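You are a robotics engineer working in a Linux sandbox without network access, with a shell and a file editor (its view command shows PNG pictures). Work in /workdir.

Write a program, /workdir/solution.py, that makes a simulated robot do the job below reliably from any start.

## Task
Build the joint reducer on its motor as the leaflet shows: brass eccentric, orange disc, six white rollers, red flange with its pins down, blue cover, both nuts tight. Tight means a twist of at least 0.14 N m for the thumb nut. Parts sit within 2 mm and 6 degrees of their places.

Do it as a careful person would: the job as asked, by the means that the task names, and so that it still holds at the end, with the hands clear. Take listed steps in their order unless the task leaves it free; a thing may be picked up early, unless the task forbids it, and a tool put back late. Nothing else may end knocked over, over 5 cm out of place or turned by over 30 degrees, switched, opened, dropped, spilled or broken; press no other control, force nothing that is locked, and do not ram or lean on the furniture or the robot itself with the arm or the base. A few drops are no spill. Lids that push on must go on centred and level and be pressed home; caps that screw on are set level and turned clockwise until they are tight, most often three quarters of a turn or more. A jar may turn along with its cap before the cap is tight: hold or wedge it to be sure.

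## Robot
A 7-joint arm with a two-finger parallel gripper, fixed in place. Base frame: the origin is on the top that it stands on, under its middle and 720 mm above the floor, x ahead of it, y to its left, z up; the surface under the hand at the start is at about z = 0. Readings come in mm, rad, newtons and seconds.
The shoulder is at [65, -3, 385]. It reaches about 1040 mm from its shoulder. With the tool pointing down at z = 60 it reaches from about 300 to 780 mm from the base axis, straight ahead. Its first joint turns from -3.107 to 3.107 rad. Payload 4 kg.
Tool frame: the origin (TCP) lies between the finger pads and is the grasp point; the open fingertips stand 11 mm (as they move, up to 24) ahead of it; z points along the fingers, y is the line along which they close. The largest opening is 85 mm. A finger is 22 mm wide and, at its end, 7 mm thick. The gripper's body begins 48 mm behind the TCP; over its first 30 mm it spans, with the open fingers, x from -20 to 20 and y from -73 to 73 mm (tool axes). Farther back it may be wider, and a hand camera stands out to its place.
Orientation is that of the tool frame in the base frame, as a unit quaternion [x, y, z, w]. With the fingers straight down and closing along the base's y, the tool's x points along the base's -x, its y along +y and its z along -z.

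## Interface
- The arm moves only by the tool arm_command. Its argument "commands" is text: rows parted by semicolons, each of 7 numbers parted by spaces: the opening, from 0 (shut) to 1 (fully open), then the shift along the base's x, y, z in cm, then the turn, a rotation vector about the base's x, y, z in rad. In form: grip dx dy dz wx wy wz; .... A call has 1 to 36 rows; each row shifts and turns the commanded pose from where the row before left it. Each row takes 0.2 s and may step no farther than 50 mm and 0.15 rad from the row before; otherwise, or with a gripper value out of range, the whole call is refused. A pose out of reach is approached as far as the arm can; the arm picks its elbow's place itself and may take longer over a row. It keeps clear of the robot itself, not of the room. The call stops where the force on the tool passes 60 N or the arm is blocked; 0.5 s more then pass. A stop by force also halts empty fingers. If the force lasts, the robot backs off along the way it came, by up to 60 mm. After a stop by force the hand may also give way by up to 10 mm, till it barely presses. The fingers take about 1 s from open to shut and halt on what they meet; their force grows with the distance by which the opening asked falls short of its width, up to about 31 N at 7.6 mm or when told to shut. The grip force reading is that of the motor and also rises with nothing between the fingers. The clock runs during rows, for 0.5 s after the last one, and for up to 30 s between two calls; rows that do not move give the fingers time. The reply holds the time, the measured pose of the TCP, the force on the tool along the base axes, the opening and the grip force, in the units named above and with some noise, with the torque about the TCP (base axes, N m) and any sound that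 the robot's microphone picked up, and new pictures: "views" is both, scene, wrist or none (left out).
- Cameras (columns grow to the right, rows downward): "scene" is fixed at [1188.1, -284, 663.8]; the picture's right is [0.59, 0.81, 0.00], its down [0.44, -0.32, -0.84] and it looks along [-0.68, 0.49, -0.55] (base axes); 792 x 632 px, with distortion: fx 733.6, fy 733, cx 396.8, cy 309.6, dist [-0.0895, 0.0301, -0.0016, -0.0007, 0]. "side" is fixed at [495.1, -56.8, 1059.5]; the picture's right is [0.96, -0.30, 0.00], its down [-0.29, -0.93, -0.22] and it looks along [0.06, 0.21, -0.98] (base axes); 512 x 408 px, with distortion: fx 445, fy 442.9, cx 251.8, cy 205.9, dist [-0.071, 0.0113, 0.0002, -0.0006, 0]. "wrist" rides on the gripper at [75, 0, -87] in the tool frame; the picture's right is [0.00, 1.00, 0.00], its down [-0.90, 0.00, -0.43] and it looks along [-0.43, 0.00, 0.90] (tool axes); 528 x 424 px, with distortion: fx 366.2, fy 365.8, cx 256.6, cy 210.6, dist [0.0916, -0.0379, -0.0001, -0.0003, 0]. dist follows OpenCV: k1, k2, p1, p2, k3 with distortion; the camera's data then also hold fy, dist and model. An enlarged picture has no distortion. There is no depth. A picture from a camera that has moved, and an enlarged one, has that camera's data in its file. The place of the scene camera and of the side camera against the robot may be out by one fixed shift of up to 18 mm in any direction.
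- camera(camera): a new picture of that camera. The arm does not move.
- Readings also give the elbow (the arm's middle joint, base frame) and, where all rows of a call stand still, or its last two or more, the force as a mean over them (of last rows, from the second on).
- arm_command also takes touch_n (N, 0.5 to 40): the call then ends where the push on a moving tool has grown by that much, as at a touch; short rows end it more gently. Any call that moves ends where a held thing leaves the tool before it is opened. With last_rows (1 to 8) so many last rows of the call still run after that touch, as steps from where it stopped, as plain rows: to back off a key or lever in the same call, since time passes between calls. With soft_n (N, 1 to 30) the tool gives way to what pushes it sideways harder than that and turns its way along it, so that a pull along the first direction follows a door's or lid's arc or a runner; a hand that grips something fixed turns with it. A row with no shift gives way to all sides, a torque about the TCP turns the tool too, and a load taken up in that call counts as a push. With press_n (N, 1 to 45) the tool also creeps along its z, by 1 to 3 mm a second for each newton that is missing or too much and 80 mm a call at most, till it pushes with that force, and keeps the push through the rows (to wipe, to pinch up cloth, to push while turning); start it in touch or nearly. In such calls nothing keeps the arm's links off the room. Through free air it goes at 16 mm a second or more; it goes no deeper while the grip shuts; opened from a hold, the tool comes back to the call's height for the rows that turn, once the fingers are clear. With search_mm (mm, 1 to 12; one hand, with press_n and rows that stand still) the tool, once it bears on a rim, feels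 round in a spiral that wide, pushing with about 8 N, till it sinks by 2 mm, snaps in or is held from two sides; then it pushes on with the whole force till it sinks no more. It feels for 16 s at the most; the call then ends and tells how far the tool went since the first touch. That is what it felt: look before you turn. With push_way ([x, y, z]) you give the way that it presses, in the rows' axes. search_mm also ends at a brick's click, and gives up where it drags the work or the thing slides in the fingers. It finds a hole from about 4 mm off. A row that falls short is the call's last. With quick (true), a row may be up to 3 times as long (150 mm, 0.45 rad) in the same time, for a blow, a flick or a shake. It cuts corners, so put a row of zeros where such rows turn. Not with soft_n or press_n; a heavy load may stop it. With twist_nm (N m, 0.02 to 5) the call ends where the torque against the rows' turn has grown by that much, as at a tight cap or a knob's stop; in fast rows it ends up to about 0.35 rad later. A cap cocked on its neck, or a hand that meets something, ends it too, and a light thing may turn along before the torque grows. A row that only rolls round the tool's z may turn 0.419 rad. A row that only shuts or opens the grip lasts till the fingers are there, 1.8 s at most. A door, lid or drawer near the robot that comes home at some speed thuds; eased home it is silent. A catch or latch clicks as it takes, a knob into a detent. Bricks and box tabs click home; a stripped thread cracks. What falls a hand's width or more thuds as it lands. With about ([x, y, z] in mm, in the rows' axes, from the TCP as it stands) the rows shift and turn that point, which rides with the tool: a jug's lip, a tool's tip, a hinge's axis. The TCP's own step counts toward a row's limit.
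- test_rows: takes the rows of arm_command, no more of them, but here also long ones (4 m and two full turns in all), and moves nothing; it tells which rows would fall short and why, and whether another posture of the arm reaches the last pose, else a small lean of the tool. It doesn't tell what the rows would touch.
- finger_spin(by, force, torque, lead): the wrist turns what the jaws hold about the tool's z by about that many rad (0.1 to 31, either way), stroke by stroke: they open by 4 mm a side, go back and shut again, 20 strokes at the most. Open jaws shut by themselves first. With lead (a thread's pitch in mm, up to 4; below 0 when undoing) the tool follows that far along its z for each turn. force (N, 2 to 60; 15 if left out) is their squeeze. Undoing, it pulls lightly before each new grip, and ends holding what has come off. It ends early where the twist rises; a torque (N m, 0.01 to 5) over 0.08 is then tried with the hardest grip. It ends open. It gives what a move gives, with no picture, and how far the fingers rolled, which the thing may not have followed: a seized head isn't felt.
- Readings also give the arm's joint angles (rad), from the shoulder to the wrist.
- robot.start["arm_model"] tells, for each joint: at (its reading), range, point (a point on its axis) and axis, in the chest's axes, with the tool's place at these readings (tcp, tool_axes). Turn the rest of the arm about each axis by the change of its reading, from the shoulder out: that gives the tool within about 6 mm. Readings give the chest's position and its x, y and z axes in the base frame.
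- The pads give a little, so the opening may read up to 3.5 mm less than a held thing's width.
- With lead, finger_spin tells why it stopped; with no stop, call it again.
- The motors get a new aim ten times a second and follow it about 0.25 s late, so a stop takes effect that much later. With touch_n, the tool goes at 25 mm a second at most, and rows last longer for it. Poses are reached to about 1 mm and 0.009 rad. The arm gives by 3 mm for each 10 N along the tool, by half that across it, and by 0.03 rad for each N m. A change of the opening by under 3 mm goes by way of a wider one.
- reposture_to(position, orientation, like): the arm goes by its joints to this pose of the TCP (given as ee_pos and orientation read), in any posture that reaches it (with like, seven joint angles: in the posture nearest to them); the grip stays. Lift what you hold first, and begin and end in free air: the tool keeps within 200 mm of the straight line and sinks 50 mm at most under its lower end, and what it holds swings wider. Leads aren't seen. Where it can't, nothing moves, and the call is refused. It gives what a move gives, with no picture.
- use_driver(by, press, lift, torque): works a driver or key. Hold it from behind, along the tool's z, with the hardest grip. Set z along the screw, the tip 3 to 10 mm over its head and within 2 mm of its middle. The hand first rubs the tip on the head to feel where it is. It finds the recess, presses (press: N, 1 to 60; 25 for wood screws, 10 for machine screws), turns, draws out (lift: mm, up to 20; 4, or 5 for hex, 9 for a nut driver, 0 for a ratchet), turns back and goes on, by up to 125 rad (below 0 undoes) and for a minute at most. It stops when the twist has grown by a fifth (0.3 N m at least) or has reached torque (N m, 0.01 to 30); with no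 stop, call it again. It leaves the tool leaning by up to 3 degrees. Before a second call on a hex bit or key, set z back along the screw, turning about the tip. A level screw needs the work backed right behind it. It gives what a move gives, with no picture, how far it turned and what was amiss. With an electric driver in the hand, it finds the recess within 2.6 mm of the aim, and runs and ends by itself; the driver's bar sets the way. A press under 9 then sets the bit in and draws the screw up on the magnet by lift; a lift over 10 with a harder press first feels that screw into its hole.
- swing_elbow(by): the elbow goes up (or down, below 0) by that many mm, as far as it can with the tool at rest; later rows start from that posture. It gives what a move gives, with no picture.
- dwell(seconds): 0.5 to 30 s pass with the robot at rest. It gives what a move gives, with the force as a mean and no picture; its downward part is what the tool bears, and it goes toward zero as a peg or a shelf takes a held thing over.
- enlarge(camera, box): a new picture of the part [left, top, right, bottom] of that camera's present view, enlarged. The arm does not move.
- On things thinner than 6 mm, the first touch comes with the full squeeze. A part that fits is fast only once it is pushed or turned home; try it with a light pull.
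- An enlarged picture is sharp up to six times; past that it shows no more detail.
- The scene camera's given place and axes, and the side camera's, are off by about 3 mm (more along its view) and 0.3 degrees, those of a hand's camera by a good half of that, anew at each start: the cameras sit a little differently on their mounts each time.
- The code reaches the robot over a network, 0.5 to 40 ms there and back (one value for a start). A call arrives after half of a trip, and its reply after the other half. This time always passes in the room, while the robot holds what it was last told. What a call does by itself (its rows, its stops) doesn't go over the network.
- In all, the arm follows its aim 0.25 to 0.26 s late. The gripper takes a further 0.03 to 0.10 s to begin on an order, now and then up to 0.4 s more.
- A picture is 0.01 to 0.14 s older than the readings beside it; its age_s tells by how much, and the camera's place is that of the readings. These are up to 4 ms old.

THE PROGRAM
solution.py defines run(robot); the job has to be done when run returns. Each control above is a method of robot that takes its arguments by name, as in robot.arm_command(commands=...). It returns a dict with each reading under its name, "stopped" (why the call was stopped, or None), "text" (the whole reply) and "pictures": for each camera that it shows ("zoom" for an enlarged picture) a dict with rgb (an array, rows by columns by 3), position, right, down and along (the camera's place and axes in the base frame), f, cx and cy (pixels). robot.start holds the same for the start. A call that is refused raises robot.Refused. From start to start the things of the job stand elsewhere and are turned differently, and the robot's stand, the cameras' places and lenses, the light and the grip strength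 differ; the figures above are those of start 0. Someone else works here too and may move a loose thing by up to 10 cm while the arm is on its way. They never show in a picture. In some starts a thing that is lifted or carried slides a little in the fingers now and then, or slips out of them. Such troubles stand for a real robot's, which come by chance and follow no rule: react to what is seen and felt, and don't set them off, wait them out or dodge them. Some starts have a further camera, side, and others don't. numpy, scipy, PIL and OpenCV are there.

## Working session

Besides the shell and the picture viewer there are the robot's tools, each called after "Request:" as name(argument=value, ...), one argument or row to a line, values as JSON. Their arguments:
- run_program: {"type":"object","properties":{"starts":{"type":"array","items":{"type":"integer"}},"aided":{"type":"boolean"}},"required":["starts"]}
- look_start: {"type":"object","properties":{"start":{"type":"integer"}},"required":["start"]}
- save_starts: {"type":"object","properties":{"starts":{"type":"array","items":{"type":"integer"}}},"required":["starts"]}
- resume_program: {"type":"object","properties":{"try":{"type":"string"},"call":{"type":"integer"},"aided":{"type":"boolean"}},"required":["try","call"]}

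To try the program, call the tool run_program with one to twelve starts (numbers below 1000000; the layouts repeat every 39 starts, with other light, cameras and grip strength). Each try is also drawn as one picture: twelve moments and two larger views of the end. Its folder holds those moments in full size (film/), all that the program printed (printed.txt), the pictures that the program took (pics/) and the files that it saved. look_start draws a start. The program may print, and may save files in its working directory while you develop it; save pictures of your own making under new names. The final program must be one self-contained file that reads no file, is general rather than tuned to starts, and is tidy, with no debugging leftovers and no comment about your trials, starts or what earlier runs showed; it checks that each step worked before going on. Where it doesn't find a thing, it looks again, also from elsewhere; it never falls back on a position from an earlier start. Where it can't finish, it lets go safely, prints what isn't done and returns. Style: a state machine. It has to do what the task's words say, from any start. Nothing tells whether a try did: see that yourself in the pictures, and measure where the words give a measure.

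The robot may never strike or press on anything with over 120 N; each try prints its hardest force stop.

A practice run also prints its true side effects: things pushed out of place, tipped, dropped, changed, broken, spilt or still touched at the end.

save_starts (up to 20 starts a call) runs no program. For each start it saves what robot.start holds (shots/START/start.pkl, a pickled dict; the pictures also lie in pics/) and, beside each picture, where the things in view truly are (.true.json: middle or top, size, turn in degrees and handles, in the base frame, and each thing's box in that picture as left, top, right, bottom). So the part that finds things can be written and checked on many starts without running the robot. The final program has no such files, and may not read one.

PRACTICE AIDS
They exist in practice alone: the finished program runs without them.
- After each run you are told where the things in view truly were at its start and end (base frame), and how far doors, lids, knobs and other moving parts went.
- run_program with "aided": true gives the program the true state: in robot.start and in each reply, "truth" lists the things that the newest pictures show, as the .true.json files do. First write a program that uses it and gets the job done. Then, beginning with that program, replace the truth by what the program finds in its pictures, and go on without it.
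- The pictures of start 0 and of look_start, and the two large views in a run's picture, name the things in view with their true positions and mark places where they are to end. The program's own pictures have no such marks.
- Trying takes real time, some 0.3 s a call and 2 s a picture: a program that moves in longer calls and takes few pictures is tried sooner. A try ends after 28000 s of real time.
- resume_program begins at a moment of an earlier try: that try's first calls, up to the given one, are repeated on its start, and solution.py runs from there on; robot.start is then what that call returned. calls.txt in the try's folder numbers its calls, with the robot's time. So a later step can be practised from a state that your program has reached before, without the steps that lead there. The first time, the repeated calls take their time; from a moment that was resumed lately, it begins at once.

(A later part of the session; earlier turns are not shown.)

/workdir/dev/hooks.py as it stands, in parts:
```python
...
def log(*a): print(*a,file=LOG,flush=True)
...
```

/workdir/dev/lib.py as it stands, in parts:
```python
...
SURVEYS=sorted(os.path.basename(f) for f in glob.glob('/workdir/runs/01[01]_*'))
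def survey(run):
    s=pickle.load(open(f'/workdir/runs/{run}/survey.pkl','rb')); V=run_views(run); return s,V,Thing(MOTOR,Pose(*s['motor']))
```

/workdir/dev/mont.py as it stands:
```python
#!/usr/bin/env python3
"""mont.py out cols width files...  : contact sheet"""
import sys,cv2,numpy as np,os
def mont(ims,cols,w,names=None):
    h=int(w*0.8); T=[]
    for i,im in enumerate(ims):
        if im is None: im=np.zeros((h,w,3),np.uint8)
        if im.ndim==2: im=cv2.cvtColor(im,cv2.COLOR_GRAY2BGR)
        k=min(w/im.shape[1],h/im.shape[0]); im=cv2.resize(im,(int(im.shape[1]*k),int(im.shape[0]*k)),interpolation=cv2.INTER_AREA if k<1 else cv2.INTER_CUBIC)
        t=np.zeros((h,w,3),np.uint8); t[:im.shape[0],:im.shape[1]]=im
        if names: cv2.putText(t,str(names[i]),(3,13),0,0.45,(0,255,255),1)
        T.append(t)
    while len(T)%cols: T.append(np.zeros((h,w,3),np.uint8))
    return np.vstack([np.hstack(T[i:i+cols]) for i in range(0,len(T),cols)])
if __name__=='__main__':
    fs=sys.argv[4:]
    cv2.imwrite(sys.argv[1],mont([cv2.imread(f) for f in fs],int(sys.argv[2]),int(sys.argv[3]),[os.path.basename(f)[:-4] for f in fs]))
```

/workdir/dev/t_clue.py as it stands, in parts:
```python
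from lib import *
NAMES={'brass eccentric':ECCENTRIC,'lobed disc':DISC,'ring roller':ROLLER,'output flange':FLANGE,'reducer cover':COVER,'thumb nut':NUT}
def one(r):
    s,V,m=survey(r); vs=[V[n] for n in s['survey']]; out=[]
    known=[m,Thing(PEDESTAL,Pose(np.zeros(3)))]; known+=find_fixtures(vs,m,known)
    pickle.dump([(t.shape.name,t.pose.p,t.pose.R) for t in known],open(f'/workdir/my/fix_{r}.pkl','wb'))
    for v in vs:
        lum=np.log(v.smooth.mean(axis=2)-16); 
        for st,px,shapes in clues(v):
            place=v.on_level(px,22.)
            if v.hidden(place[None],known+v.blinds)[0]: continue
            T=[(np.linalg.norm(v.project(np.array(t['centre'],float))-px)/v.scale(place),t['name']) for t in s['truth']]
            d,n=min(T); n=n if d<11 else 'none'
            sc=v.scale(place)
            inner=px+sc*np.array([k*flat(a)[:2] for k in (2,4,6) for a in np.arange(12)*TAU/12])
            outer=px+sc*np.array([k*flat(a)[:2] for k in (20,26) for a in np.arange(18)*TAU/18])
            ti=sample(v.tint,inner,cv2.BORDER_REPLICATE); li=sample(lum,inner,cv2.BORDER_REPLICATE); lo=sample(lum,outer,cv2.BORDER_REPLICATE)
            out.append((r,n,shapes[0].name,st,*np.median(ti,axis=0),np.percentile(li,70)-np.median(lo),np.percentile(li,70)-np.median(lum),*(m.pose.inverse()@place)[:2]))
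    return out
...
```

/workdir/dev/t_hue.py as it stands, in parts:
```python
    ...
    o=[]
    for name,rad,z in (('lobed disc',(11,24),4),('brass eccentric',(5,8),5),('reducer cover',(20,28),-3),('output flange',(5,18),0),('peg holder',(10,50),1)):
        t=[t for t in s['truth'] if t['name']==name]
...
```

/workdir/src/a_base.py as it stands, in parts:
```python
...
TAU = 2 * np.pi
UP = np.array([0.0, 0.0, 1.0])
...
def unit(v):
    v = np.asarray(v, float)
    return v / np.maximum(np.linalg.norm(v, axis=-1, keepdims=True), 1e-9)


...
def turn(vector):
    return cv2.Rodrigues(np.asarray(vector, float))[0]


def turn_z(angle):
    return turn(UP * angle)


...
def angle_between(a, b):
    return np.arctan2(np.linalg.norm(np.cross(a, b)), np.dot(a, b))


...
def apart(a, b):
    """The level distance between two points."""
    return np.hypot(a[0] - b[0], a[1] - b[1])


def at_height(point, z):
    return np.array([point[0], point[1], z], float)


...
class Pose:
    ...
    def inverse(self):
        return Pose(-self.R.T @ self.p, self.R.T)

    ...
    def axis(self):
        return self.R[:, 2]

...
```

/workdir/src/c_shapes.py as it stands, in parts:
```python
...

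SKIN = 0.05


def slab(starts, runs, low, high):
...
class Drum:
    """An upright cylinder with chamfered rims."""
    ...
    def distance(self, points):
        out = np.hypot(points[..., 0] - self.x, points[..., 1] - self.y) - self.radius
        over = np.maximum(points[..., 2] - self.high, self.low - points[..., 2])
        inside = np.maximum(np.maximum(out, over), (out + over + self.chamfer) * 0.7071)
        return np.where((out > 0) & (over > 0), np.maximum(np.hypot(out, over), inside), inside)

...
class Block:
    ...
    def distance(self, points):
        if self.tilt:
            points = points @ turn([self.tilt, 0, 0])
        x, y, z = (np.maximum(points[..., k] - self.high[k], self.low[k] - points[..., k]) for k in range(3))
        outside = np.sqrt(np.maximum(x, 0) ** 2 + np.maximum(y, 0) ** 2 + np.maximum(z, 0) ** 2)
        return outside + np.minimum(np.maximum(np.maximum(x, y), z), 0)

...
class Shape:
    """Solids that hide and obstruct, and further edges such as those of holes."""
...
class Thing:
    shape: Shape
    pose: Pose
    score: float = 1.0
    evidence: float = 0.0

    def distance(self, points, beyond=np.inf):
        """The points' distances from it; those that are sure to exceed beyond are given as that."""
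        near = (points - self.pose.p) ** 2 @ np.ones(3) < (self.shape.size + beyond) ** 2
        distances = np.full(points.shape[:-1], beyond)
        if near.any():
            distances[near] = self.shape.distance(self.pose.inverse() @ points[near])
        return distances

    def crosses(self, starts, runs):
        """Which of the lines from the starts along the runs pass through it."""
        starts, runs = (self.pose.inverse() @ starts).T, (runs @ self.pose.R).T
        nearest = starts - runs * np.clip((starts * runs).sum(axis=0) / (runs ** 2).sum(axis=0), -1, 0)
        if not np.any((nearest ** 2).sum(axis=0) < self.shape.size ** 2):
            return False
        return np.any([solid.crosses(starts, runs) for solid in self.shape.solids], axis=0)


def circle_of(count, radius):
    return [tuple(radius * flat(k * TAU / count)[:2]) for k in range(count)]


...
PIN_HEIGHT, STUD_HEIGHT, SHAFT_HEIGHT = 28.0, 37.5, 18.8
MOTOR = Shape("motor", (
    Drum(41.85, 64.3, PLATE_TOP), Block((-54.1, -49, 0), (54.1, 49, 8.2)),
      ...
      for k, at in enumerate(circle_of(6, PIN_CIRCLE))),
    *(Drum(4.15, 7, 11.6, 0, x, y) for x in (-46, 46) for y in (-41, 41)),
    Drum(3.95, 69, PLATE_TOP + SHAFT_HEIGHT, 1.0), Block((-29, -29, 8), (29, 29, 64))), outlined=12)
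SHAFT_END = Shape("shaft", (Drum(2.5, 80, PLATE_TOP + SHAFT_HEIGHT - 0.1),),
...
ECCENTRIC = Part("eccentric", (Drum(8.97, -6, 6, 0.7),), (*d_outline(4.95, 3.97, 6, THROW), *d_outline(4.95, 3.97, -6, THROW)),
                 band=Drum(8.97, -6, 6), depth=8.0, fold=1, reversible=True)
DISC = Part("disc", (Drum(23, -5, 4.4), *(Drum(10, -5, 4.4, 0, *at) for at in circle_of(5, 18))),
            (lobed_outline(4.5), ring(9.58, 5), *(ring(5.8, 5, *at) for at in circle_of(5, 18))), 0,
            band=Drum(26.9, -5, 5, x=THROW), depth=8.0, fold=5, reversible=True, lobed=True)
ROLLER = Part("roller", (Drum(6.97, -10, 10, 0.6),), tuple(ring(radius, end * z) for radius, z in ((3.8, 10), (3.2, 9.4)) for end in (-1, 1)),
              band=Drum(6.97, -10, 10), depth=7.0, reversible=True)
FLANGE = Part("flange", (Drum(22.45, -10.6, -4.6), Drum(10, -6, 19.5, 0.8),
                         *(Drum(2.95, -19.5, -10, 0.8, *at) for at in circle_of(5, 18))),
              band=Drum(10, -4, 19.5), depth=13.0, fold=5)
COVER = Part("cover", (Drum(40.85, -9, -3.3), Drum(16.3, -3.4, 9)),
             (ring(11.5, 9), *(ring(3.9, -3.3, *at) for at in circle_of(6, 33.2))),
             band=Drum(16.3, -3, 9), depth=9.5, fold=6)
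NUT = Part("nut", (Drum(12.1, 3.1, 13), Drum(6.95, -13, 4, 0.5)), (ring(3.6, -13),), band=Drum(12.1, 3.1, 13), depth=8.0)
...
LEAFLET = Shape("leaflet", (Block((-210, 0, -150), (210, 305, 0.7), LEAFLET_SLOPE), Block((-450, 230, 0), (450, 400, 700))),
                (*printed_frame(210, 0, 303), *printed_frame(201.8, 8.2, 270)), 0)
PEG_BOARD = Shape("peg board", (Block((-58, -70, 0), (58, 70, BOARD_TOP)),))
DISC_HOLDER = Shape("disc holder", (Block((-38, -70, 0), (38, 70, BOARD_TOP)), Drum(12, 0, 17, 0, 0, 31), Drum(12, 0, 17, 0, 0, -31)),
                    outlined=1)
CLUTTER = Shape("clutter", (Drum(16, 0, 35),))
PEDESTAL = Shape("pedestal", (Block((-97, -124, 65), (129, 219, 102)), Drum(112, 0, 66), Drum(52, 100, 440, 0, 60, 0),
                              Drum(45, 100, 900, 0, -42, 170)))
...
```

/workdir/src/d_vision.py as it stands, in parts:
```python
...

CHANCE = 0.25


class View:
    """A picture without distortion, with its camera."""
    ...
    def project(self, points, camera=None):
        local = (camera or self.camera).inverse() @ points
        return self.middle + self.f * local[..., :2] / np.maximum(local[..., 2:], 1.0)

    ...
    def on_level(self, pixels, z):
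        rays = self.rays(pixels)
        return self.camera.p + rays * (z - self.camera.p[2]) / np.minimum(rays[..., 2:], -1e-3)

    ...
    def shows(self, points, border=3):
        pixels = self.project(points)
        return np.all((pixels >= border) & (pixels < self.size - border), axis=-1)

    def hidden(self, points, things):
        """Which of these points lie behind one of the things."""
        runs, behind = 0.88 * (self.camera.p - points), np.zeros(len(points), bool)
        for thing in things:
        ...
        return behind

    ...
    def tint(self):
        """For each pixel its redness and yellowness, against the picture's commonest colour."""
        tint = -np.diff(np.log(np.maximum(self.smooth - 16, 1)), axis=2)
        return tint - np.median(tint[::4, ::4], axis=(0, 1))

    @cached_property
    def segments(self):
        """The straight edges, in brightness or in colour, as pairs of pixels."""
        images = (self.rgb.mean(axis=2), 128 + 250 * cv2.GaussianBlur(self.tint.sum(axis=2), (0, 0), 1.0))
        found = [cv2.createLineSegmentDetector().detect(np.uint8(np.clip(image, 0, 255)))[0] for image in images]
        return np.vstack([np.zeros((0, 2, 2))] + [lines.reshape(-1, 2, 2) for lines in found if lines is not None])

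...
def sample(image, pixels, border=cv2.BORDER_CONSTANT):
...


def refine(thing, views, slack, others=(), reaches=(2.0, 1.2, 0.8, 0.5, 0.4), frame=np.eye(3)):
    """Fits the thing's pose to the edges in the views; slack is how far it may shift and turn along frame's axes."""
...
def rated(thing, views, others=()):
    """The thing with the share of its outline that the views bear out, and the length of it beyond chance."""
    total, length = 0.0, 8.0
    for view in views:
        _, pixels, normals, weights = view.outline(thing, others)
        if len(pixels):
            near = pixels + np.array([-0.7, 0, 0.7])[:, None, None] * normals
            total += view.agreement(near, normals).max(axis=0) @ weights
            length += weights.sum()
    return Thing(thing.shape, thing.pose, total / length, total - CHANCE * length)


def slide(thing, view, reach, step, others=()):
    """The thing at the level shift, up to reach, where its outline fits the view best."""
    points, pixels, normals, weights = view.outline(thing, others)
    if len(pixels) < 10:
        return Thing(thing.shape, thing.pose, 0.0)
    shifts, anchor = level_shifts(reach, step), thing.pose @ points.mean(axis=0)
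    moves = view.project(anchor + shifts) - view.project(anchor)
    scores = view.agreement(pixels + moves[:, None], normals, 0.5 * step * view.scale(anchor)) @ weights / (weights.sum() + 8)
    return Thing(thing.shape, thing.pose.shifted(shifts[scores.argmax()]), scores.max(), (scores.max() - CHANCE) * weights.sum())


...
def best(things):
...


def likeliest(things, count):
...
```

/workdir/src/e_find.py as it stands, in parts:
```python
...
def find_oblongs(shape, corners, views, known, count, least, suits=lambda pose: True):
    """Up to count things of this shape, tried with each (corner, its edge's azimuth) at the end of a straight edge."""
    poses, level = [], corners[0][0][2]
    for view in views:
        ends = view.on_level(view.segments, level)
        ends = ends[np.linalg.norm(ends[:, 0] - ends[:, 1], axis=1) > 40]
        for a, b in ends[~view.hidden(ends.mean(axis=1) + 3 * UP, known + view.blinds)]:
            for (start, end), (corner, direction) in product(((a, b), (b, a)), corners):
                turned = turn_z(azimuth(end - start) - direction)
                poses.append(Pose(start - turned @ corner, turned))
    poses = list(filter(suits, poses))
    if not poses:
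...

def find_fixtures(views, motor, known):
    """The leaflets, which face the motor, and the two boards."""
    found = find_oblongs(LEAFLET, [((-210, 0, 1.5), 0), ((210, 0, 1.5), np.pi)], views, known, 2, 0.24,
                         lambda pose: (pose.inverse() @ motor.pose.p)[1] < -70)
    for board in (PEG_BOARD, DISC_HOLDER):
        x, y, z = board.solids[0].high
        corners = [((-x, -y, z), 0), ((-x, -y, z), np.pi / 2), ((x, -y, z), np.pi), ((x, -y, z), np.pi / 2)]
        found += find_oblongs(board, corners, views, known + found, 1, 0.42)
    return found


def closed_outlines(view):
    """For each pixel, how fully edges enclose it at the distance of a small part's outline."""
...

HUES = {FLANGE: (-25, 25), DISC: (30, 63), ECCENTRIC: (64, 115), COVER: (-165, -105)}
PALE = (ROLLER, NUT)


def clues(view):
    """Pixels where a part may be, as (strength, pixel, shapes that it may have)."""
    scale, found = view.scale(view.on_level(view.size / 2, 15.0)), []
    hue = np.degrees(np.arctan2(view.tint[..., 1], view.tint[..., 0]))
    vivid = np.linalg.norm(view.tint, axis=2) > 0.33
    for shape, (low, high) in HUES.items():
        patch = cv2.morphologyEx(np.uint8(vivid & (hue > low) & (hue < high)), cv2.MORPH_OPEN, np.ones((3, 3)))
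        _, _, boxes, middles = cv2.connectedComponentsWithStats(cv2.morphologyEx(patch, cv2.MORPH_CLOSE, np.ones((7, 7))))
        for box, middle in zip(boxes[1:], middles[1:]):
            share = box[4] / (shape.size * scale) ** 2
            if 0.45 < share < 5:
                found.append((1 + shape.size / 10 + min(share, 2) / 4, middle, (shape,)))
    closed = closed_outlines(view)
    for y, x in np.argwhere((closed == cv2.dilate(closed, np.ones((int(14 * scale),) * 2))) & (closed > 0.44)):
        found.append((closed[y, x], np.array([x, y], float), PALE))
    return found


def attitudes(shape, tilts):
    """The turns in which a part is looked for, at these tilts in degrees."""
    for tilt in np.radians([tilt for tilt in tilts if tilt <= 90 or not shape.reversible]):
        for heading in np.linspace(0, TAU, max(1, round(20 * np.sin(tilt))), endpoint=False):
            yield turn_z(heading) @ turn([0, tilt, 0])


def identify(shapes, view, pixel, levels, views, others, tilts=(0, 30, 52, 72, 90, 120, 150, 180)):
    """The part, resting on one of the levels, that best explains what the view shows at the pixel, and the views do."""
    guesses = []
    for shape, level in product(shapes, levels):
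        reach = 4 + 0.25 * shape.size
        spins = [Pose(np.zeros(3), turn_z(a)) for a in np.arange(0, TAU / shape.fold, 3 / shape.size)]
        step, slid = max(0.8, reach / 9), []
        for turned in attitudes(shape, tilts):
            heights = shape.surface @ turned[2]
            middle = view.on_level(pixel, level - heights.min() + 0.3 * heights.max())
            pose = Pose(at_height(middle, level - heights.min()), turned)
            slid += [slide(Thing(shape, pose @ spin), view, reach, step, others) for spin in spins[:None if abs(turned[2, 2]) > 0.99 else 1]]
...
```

View /workdir/my/a.png

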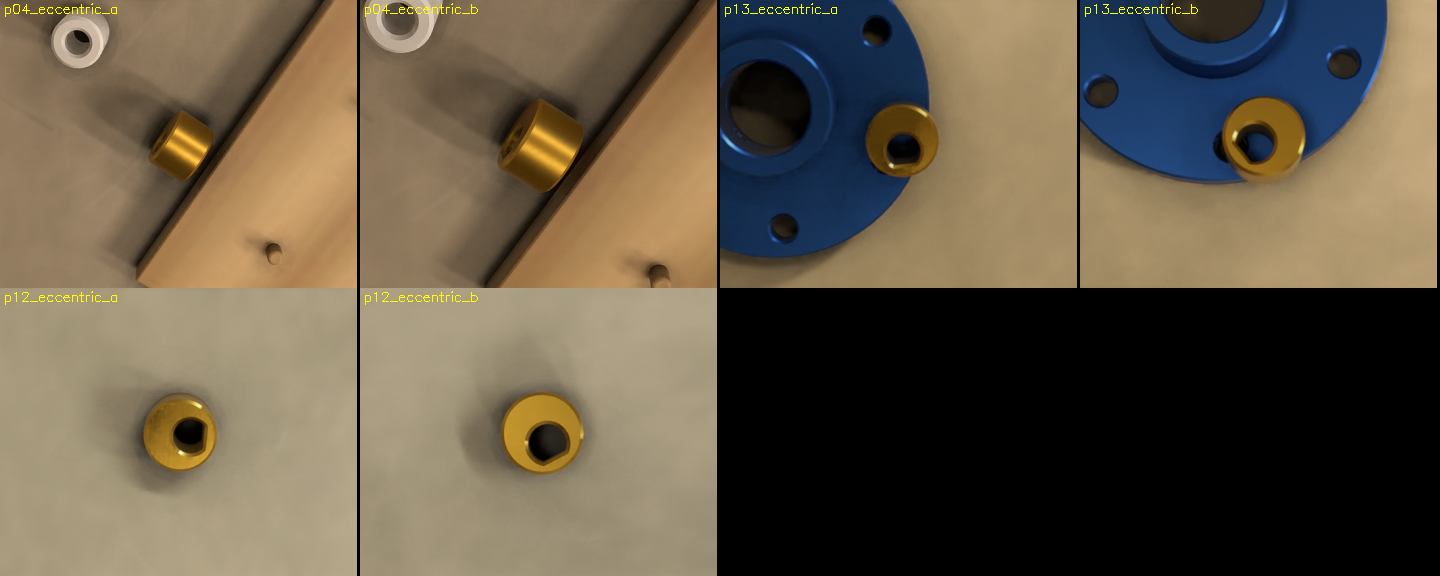

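```bash
cd /workdir && python3 - <<'E'
import re
def sub(path,a,b,n=1):
    s=open(path).read(); assert s.count(a)>=1,(path,a); open(path,'w').write(s.replace(a,b) if n==0 else s.replace(a,b,n))
c='src/c_shapes.py'
sub(c,'''    score: float = 1.0
    evidence: float = 0.0
''','''    score: float = 1.0
    shown: float = 0.0

    @property
    def evidence(self):
        """Score is the share of its outline that pictures bear out and shown the length that they could: this beyond chance."""
        return (self.score - CHANCE) * self.shown
''')
sub(c,"SKIN = 0.05\n","SKIN = 0.05\nCHANCE = 0.25\n")
sub(c,'''MOTOR = Shape("motor", (''','''BOLTS = Shape("bolts", tuple(Drum(4.15, 7, 11.6, 0, x, y) for x in (-46, 46) for y in (-41, 41)))
MOTOR = Shape("motor", (''')
sub(c,'''    *(Drum(4.15, 7, 11.6, 0, x, y) for x in (-46, 46) for y in (-41, 41)),
    Drum(3.95''','''    *BOLTS.solids, Drum(3.95''')
d='src/d_vision.py'
sub(d,"CHANCE = 0.25\n\n\n","")
sub(d,'''        """For each pixel its redness and yellowness, against the picture's commonest colour."""
        tint = -np.diff(np.log(np.maximum(self.smooth - 16, 1)), axis=2)
        return tint - np.median(tint[::4, ::4], axis=(0, 1))
''','''        """For each pixel its redness and yellowness."""
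        return -np.diff(np.log(np.maximum(self.smooth - 16, 1)), axis=2)
''')
sub(d,'''        images = (self.rgb.mean(axis=2), 128 + 250 * cv2.GaussianBlur(self.tint.sum(axis=2), (0, 0), 1.0))
''','''        warmth = cv2.GaussianBlur(self.tint.sum(axis=2), (0, 0), 1.0)
        images = (self.rgb.mean(axis=2), 128 + 250 * (warmth - np.median(warmth)))
''')
sub(d,'''    """The thing with the share of its outline that the views bear out, and the length of it beyond chance."""''','''    """The thing with its score in these views."""''')
sub(d,"total / length, total - CHANCE * length)","total / length, length)")
sub(d,"scores.max(), (scores.max() - CHANCE) * weights.sum())","scores.max(), weights.sum())")
e='src/e_find.py'
s=open(e).read()
s=s[:s.index("HUES = {")]+'''HUES = {FLANGE: (-25, 25), DISC: (30, 63), ECCENTRIC: (64, 115), COVER: (-165, -105)}
PALE = (ROLLER, NUT)
VIVID = 0.38
TILTS = (0, 30, 52, 72, 90, 120, 150, 180)


def bench_tint(views):
    return np.median(np.vstack([view.tint[::8, ::8].reshape(-1, 2) for view in views]), axis=0)


def clues(view, plain):
    """Pixels where something stands out from the bench's plain tint, as (strength, pixel, shapes that it may have)."""
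    scale, found = view.scale(view.on_level(view.size / 2, 15.0)), []
    tint, light = view.tint - plain, np.log(view.smooth.mean(axis=2) - 16)
    hue, vivid = np.degrees(np.arctan2(tint[..., 1], tint[..., 0])), np.linalg.norm(tint, axis=2) > VIVID
    for shape, (low, high) in HUES.items():
        patch = cv2.morphologyEx(np.uint8(vivid & (hue > low) & (hue < high)), cv2.MORPH_OPEN, np.ones((3, 3)))
        _, _, boxes, middles = cv2.connectedComponentsWithStats(cv2.morphologyEx(patch, cv2.MORPH_CLOSE, np.ones((7, 7))))
        for box, middle in zip(boxes[1:], middles[1:]):
            share = box[4] / (shape.size * scale) ** 2
            if 0.45 < share < 5:
                found.append((1 + shape.size / 10 + min(share, 2) / 4, middle, (shape,)))
    closed = closed_outlines(view)
    inner, outer = (scale * np.vstack([circle_of(16, radius) for radius in radii]) for radii in ((2, 4, 6), (20, 26)))
    for pixel in np.argwhere((closed == cv2.dilate(closed, np.ones((int(14 * scale),) * 2))) & (closed > 0.44))[:, ::-1]:
        strength, colour = closed[pixel[1], pixel[0]], np.median(sample(tint, pixel + inner), axis=0)
        inside, around = (sample(light, pixel + offsets, cv2.BORDER_REPLICATE) for offsets in (inner, outer))
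        if np.linalg.norm(colour) > VIVID and colour[1] > 0:
            found.append((strength / 2, pixel.astype(float), ()))
        elif strength > 0.55 or np.percentile(inside, 70) > np.median(around) + 0.03:
            found.append((strength, pixel.astype(float), PALE))
    return found


def attitudes(shape, tilts):
    """The turns in which a part is looked for, at these tilts in degrees."""
    for tilt in np.radians([tilt for tilt in tilts if tilt <= 90 or not shape.reversible]):
        for heading in np.linspace(0, TAU, max(1, round(20 * np.sin(tilt))), endpoint=False):
            yield turn_z(heading) @ turn([0, tilt, 0])


def match(shapes, tilts, levels, pixel, views, others):
    """The part, resting on one of the levels, that best explains the views; the first of them shows it at the pixel."""
    view, guesses = views[0], []
    for shape, level in product(shapes, levels):
        reach = 4 + 0.25 * shape.size
        spins = [Pose(np.zeros(3), turn_z(a)) for a in np.arange(0, TAU / shape.fold, 3 / shape.size)]
        step, upright, tilted = max(0.8, reach / 9), [], []
        for turned in attitudes(shape, tilts):
            heights = shape.surface @ turned[2]
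            middle = view.on_level(pixel, level - heights.min() + 0.3 * heights.max())
            pose = Pose(at_height(middle, level - heights.min()), turned)
            if is_upright(pose):
                upright += [slide(Thing(shape, pose @ spin), view, reach, step, others) for spin in spins]
            else:
                tilted.append(slide(Thing(shape, pose), view, reach, step, others))
        guesses += likeliest(upright, 2)
        guesses += [best(slide(Thing(shape, thing.pose @ spin), view, 3, step, others) for spin in spins[::2])
                    for thing in likeliest(tilted, 3)]
    fits = []
    for thing in guesses:
        tilt = 0.0 if is_upright(thing.pose) else 0.15
        fit = refine(thing, views, (2, 2, 1.5, tilt, tilt, 0.15), others)
        fits.append(replace(fit, shown=fit.shown * (0.9 if tilt else 1.0)))
    return likeliest(fits, 1)[0]


def is_upright(pose):
    return abs(pose.axis[2]) > 0.99


def identify(shapes, place, views, things, sure=0.6):
    """The part that the views show near the place: standing if that is sure enough, else in any attitude."""
    others = in_the_way(place, views, things)
    where = levels_near(place, others), views[0].project(place), views, others
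    thing = match(shapes, (0, 180), *where)
    return thing if thing.score > sure and thing.pose.axis[2] > 0 else match(shapes, TILTS, *where)


def in_the_way(place, views, things):
    """Those of the things that may hide something near the place from the views."""
    sights = np.vstack([place + np.outer(np.arange(0, 200, 20), unit(view.camera.p - place)) for view in views])
    return [thing for thing in things if thing.distance(sights, 60.0).min() < 55]


def levels_near(place, things):
    """The heights on which something at this place may rest."""
    columns = np.array([at_height(place[:2] + offset, 0) for offset in [(0, 0), *circle_of(6, 7.0)]])
    heights = np.arange(0.5, max(24, place[2]))
    points = columns[:, None] + np.outer(heights, UP)
    solid = np.any([np.zeros(points.shape[:2], bool)] + [thing.distance(points, 1.0) < 0 for thing in things], axis=0)
    tops = {float(top) for top in (solid * (heights + 0.5)).max(axis=1)}
    return sorted(top for top in tops if place[2] - 45 < top < heights[-1] - 1) or [0.0]


def find_parts(views, known, plain):
    """The parts that the views show on the bench beside the known things, and clutter where it is something else."""
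    found, tried = [], []
    fixtures = [thing for thing in known if not isinstance(thing.shape, Part) and thing.shape is not CLUTTER]
    small = [thing for thing in known if thing not in fixtures] + [Thing(BOLTS, thing.pose) for thing in known if thing.shape is MOTOR]
    every = [(view, *clue) for view in views for clue in clues(view, plain)]
    for view, _, pixel, shapes in sorted(every, key=lambda clue: -clue[1]):
        place, sight = view.on_level(pixel, 22.0), np.array([view.on_level(pixel, z) for z in range(6, 45, 3)])
        alike = [thing for thing in small + found if len(shapes) != 1 or thing.shape in shapes]
        if (view.hidden(place[None], fixtures + view.blinds)[0] or any(thing.distance(sight, 9.0).min() < 2.5 for thing in alike)
                or sum(apart(place, other) < 12 for other, kind in tried if kind == shapes) >= 2):
            continue
        tried.append((place, shapes))
        showing = [other for other in views if other is not view and other.shows(place, 12)
                   and not other.hidden(place[None], fixtures + other.blinds)[0]]
        showing = [view] + sorted(showing, key=lambda other: -unit(other.camera.p - place)[2])[:3]
        thing = identify(shapes, place, showing, known + found) if shapes else None
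        if thing and thing.score > (0.4 if shapes is PALE else 0.5) and thing.evidence > 0.7 * thing.shape.size:
            found.append(thing)
        elif len(shapes) != 1 and all(other.distance(sight, 30.0).min() > 18 for other in known + found):
            found.append(Thing(CLUTTER, Pose(at_height(view.on_level(pixel, 12.0), 0))))
    return found


def bare_ground(views, fixtures, parts, plain):
    """Points on the bench, and for each how far it is to where the views show neither bare bench nor a part."""
    ticks = np.arange(-800, 801, 8.0)
    points = np.dstack([*np.meshgrid(ticks, ticks), np.zeros((len(ticks),) * 2)]).reshape(-1, 3)
    bare = np.zeros(len(points), bool)
    for view in views:
        shown = np.flatnonzero(view.shows(points) & ~bare)
        shown = shown[~view.hidden(points[shown], fixtures + view.blinds)]
        x, y = view.project(points[shown]).astype(int).T
        bare[shown] = (np.linalg.norm(view.tint[y, x] - plain, axis=1) < 0.11) | view.hidden(points[shown], parts)
    bare = cv2.medianBlur(np.uint8(bare.reshape(len(ticks), -1)), 3)
    return points, 8.0 * ndimage.distance_transform_edt(bare).ravel()
'''
s=s.replace('''def find_fixtures(views, motor, known):
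    """The leaflets, which face the motor, and the two boards."""
    found = find_oblongs(LEAFLET, [((-210, 0, 1.5), 0), ((210, 0, 1.5), np.pi)], views, known, 2, 0.24,''','''def find_fixtures(views, motor, known):
    """Those not yet known of the two leaflets, which face the motor, and the two boards."""
    have = [thing.shape for thing in known].count
    found = find_oblongs(LEAFLET, [((-210, 0, 1.5), 0), ((210, 0, 1.5), np.pi)], views, known, 2 - have(LEAFLET), 0.24,''').replace("views, known + found, 1, 0.42)","views, known + found, 1 - have(board), 0.42)")
s=s.replace('''    poses, level = [], corners[0][0][2]
    for view in views:''','''    poses, level = [], corners[0][0][2]
    for view in views if count else []:''')
s=s.replace("at_height(place[:2] + offset, 0) for offset in [(0, 0), *circle_of(6, 7.0)]","(place[0] + x, place[1] + y, 0.0) for x, y in [(0, 0), *circle_of(6, 7.0)]")
open(e,'w').write(s)
E
cat > dev/t_parts.py <<'E'
from lib import *
NAMES={'brass eccentric':ECCENTRIC,'lobed disc':DISC,'ring roller':ROLLER,'output flange':FLANGE,'reducer cover':COVER,'thumb nut':NUT}
SH={s.name:s for s in (MOTOR,PEDESTAL,LEAFLET,PEG_BOARD,DISC_HOLDER,CLUTTER,*NAMES.values())}
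def one(r):
    s,V,m=survey(r); vs=[V[n] for n in s['survey']]; t0=time.time()
    known=[Thing(SH[n],Pose(p,R)) for n,p,R in pickle.load(open(f'/workdir/my/fix_{r}.pkl','rb'))]; t1=time.time()
    plain=bench_tint(vs); F=find_parts(vs,known,plain); o=[]; used=set(); good=[]; t2=time.time()
    P,D=bare_ground(vs,known,[f for f in F if f.shape is not CLUTTER],plain)
    im=cv2.applyColorMap(np.uint8(np.clip(D.reshape(201,201)*3+40*(D.reshape(201,201)>0),0,255)),cv2.COLORMAP_VIRIDIS); im=cv2.resize(im,None,fx=3,fy=3,interpolation=cv2.INTER_NEAREST)
    for f in F+known: cv2.circle(im,tuple(int(x) for x in (f.pose.p[:2]+804)*3/8),4,(0,0,255) if f.shape is CLUTTER else (255,255,255) if f in F else (255,0,255),-1)
    cv2.imwrite(f'/workdir/my/bare_{r}.png',im[::-1,150:])
    pickle.dump(([(t.shape.name,t.pose.p,t.pose.R,t.score) for t in known+F],P,D),open(f'/workdir/my/bench_{r}.pkl','wb'))
    for t in s['truth']:
        if t['name'] in NAMES:
            c=np.array(t['centre']); f=min(F,key=lambda f:np.linalg.norm(f.pose.p-c)); d=np.linalg.norm(f.pose.p-c); tilt=np.degrees(angle_between(f.pose.axis,UP))
            tt=t['tilt']
            if f.shape.reversible if isinstance(f.shape,Part) else 0: tilt=min(tilt,180-tilt); tt=min(tt,180-tt)
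            if d<12: used.add(f)
            if d<3.9 and f.shape is NAMES[t['name']] and abs(tilt-tt)<8: good.append(f'{f.shape.name[:1]}{f.score*100:.0f}')
            else: o.append(f"BAD {t['name']} {c} t{tt} -> {f.shape.name} d{f.pose.p-c} t{tilt:.0f} {f.score:.2f}")
    ex=[f"{f.shape.name[:3]}{f.score*100:.0f}@{(m.pose.inverse()@f.pose.p)[:2].round().astype(int)}".replace('clu100','c') for f in F if f not in used]
    return f"{r[4:]} {t2-t1:.0f}s {time.time()-t2:.0f}s "+' '.join(good)+''.join('\n     '+x for x in o)+'\n     extra '+' '.join(ex)
if __name__=='__main__':
    from multiprocessing import Pool
    cv2.setNumThreads(1)
    with Pool(2) as p:
        for x in p.imap(one,sys.argv[1:] or SURVEYS): print(x,flush=True)
E
export OMP_NUM_THREADS=1 OPENBLAS_NUM_THREADS=1; time python3 dev/t_parts.py; python3 dev/mont.py my/a.png 4 380 $(ls my/bare_*.png | head -8)
```

```text
start0 19s 0s e79 d92 r80 r72 r81 r80 r79 r81 f79 c83 n75 n72
     extra rol57@[389 -56] c@[330  12] c@[387  29]
start27 25s 0s e75 d83 r73 r72 r70 r66 r74 r85 f76 c89 n74 n77
     extra c@[329  14] c@[390 -53] c@[382  23]
start10 27s 0s e55 d93 r81 r80 r81 r76 r73 r78 f79 c83 n78 n77
     extra rol56@[387 -56] c@[329  12] c@[379  28]
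start2 20s 0s e70 d87 r77 r75 r73 r74 r79 r76 f77 c80 n66 n66
     extra nut47@[427  59] rol52@[386 -57] c@[332  13] c@[385  30]
start20 17s 0s e76 d86 r81 r80 r75 r81 r81 r79 f78 c85 n78 n64
     extra c@[388 -55] c@[330  13] c@[385  28]
start24 11s 0s e72 d90 r80 r80 r79 r79 r79 r80 f76 c83 n75
     BAD thumb nut [213. -94.  13.] t0 -> nut d[-2.22  0.41 -3.85] t0 0.73
     extra dis89@[433 353] rol50@[386 -50] c@[483  29] c@[330  13] c@[376  29]
start25 23s 0s e61 d90 r78 r75 r75 r79 r77 r78 f82 c79 n55 n58
     extra rol56@[389 -56] c@[331  14] c@[386  30]
start26 10s 0s e74 d90 r77 r78 r79 r76 r77 r76 f80 c82 n76 n76
     extra rol58@[-394   52] c@[-384  -29] c@[-332  -15]
start3 15s 0s e76 d88 r78 r78 r80 r80 r82 r78 f80 c82 n51 n71
     extra rol54@[394 -52] c@[330  13] c@[384  27]
start32 34s 0s e65 r45 f69 c80
     BAD lobed disc [690. 268.  22.] t0 -> roller d[ 5.12  1.01 -9.92] t27 0.45
     BAD ring roller [503. 164.  10.] t0 -> flange d[70.5  -6.98 10.1 ] t0 0.69
     BAD ring roller [426. 366.  10.] t0 -> roller d[ 24.24 -73.52  -2.77] t89 0.45
     BAD ring roller [562. 392.  10.] t0 -> clutter d[  0.61   0.68 -10.  ] t0 1.00
     BAD ring roller [609. 282.   7.] t90 -> clutter d[-1.59 -0.29 -7.  ] t0 1.00
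     BAD ring roller [621. 248.  10.] t0 -> clutter d[-13.59  33.71 -10.  ] t0 1.00
     BAD thumb nut [393. 147.  13.] t0 -> roller d[ 57.24 145.48  -5.77] t89 0.45
     BAD thumb nut [303.  83.  13.] t0 -> roller d[-108.97  158.43   -3.15] t77 0.48
     extra ecc64@[440 211] rol47@[278 346] c@[193 319] nut61@[  5 432] rol48@[-331  -16] c@[ 78 262] c@[200 219] c@[ 75 352] c@[117 342]
start36 11s 0s e84 d91 r79 r70 r77 r73 r79 r78 f80 c80 n75 n72
     extra rol54@[386 -50] c@[331  13] c@[480  29] c@[386  30]
start5 16s 0s e54 d91 r81 r78 r77 r86 r80 r64 f77 c87 n69 n70
     extra rol44@[-389   55] c@[-477  -26] c@[-330  -13] c@[-385  -29]
start6 18s 0s e73 d90 r81 r79 r77 r77 r79 r76 f77 c83 n70 n72
     extra rol53@[-388   55] c@[-478  -28] c@[-330  -13] c@[-385  -30]
start9 17s 0s e77 d92 r80 r76 r75 r82 r76 r79 f83 c80 n77 n75
     extra rol56@[388 -55] c@[480  29] c@[330  13] c@[387  30]
real	2m23.800s
user	4m23.746s
sys	0m16.582s
```

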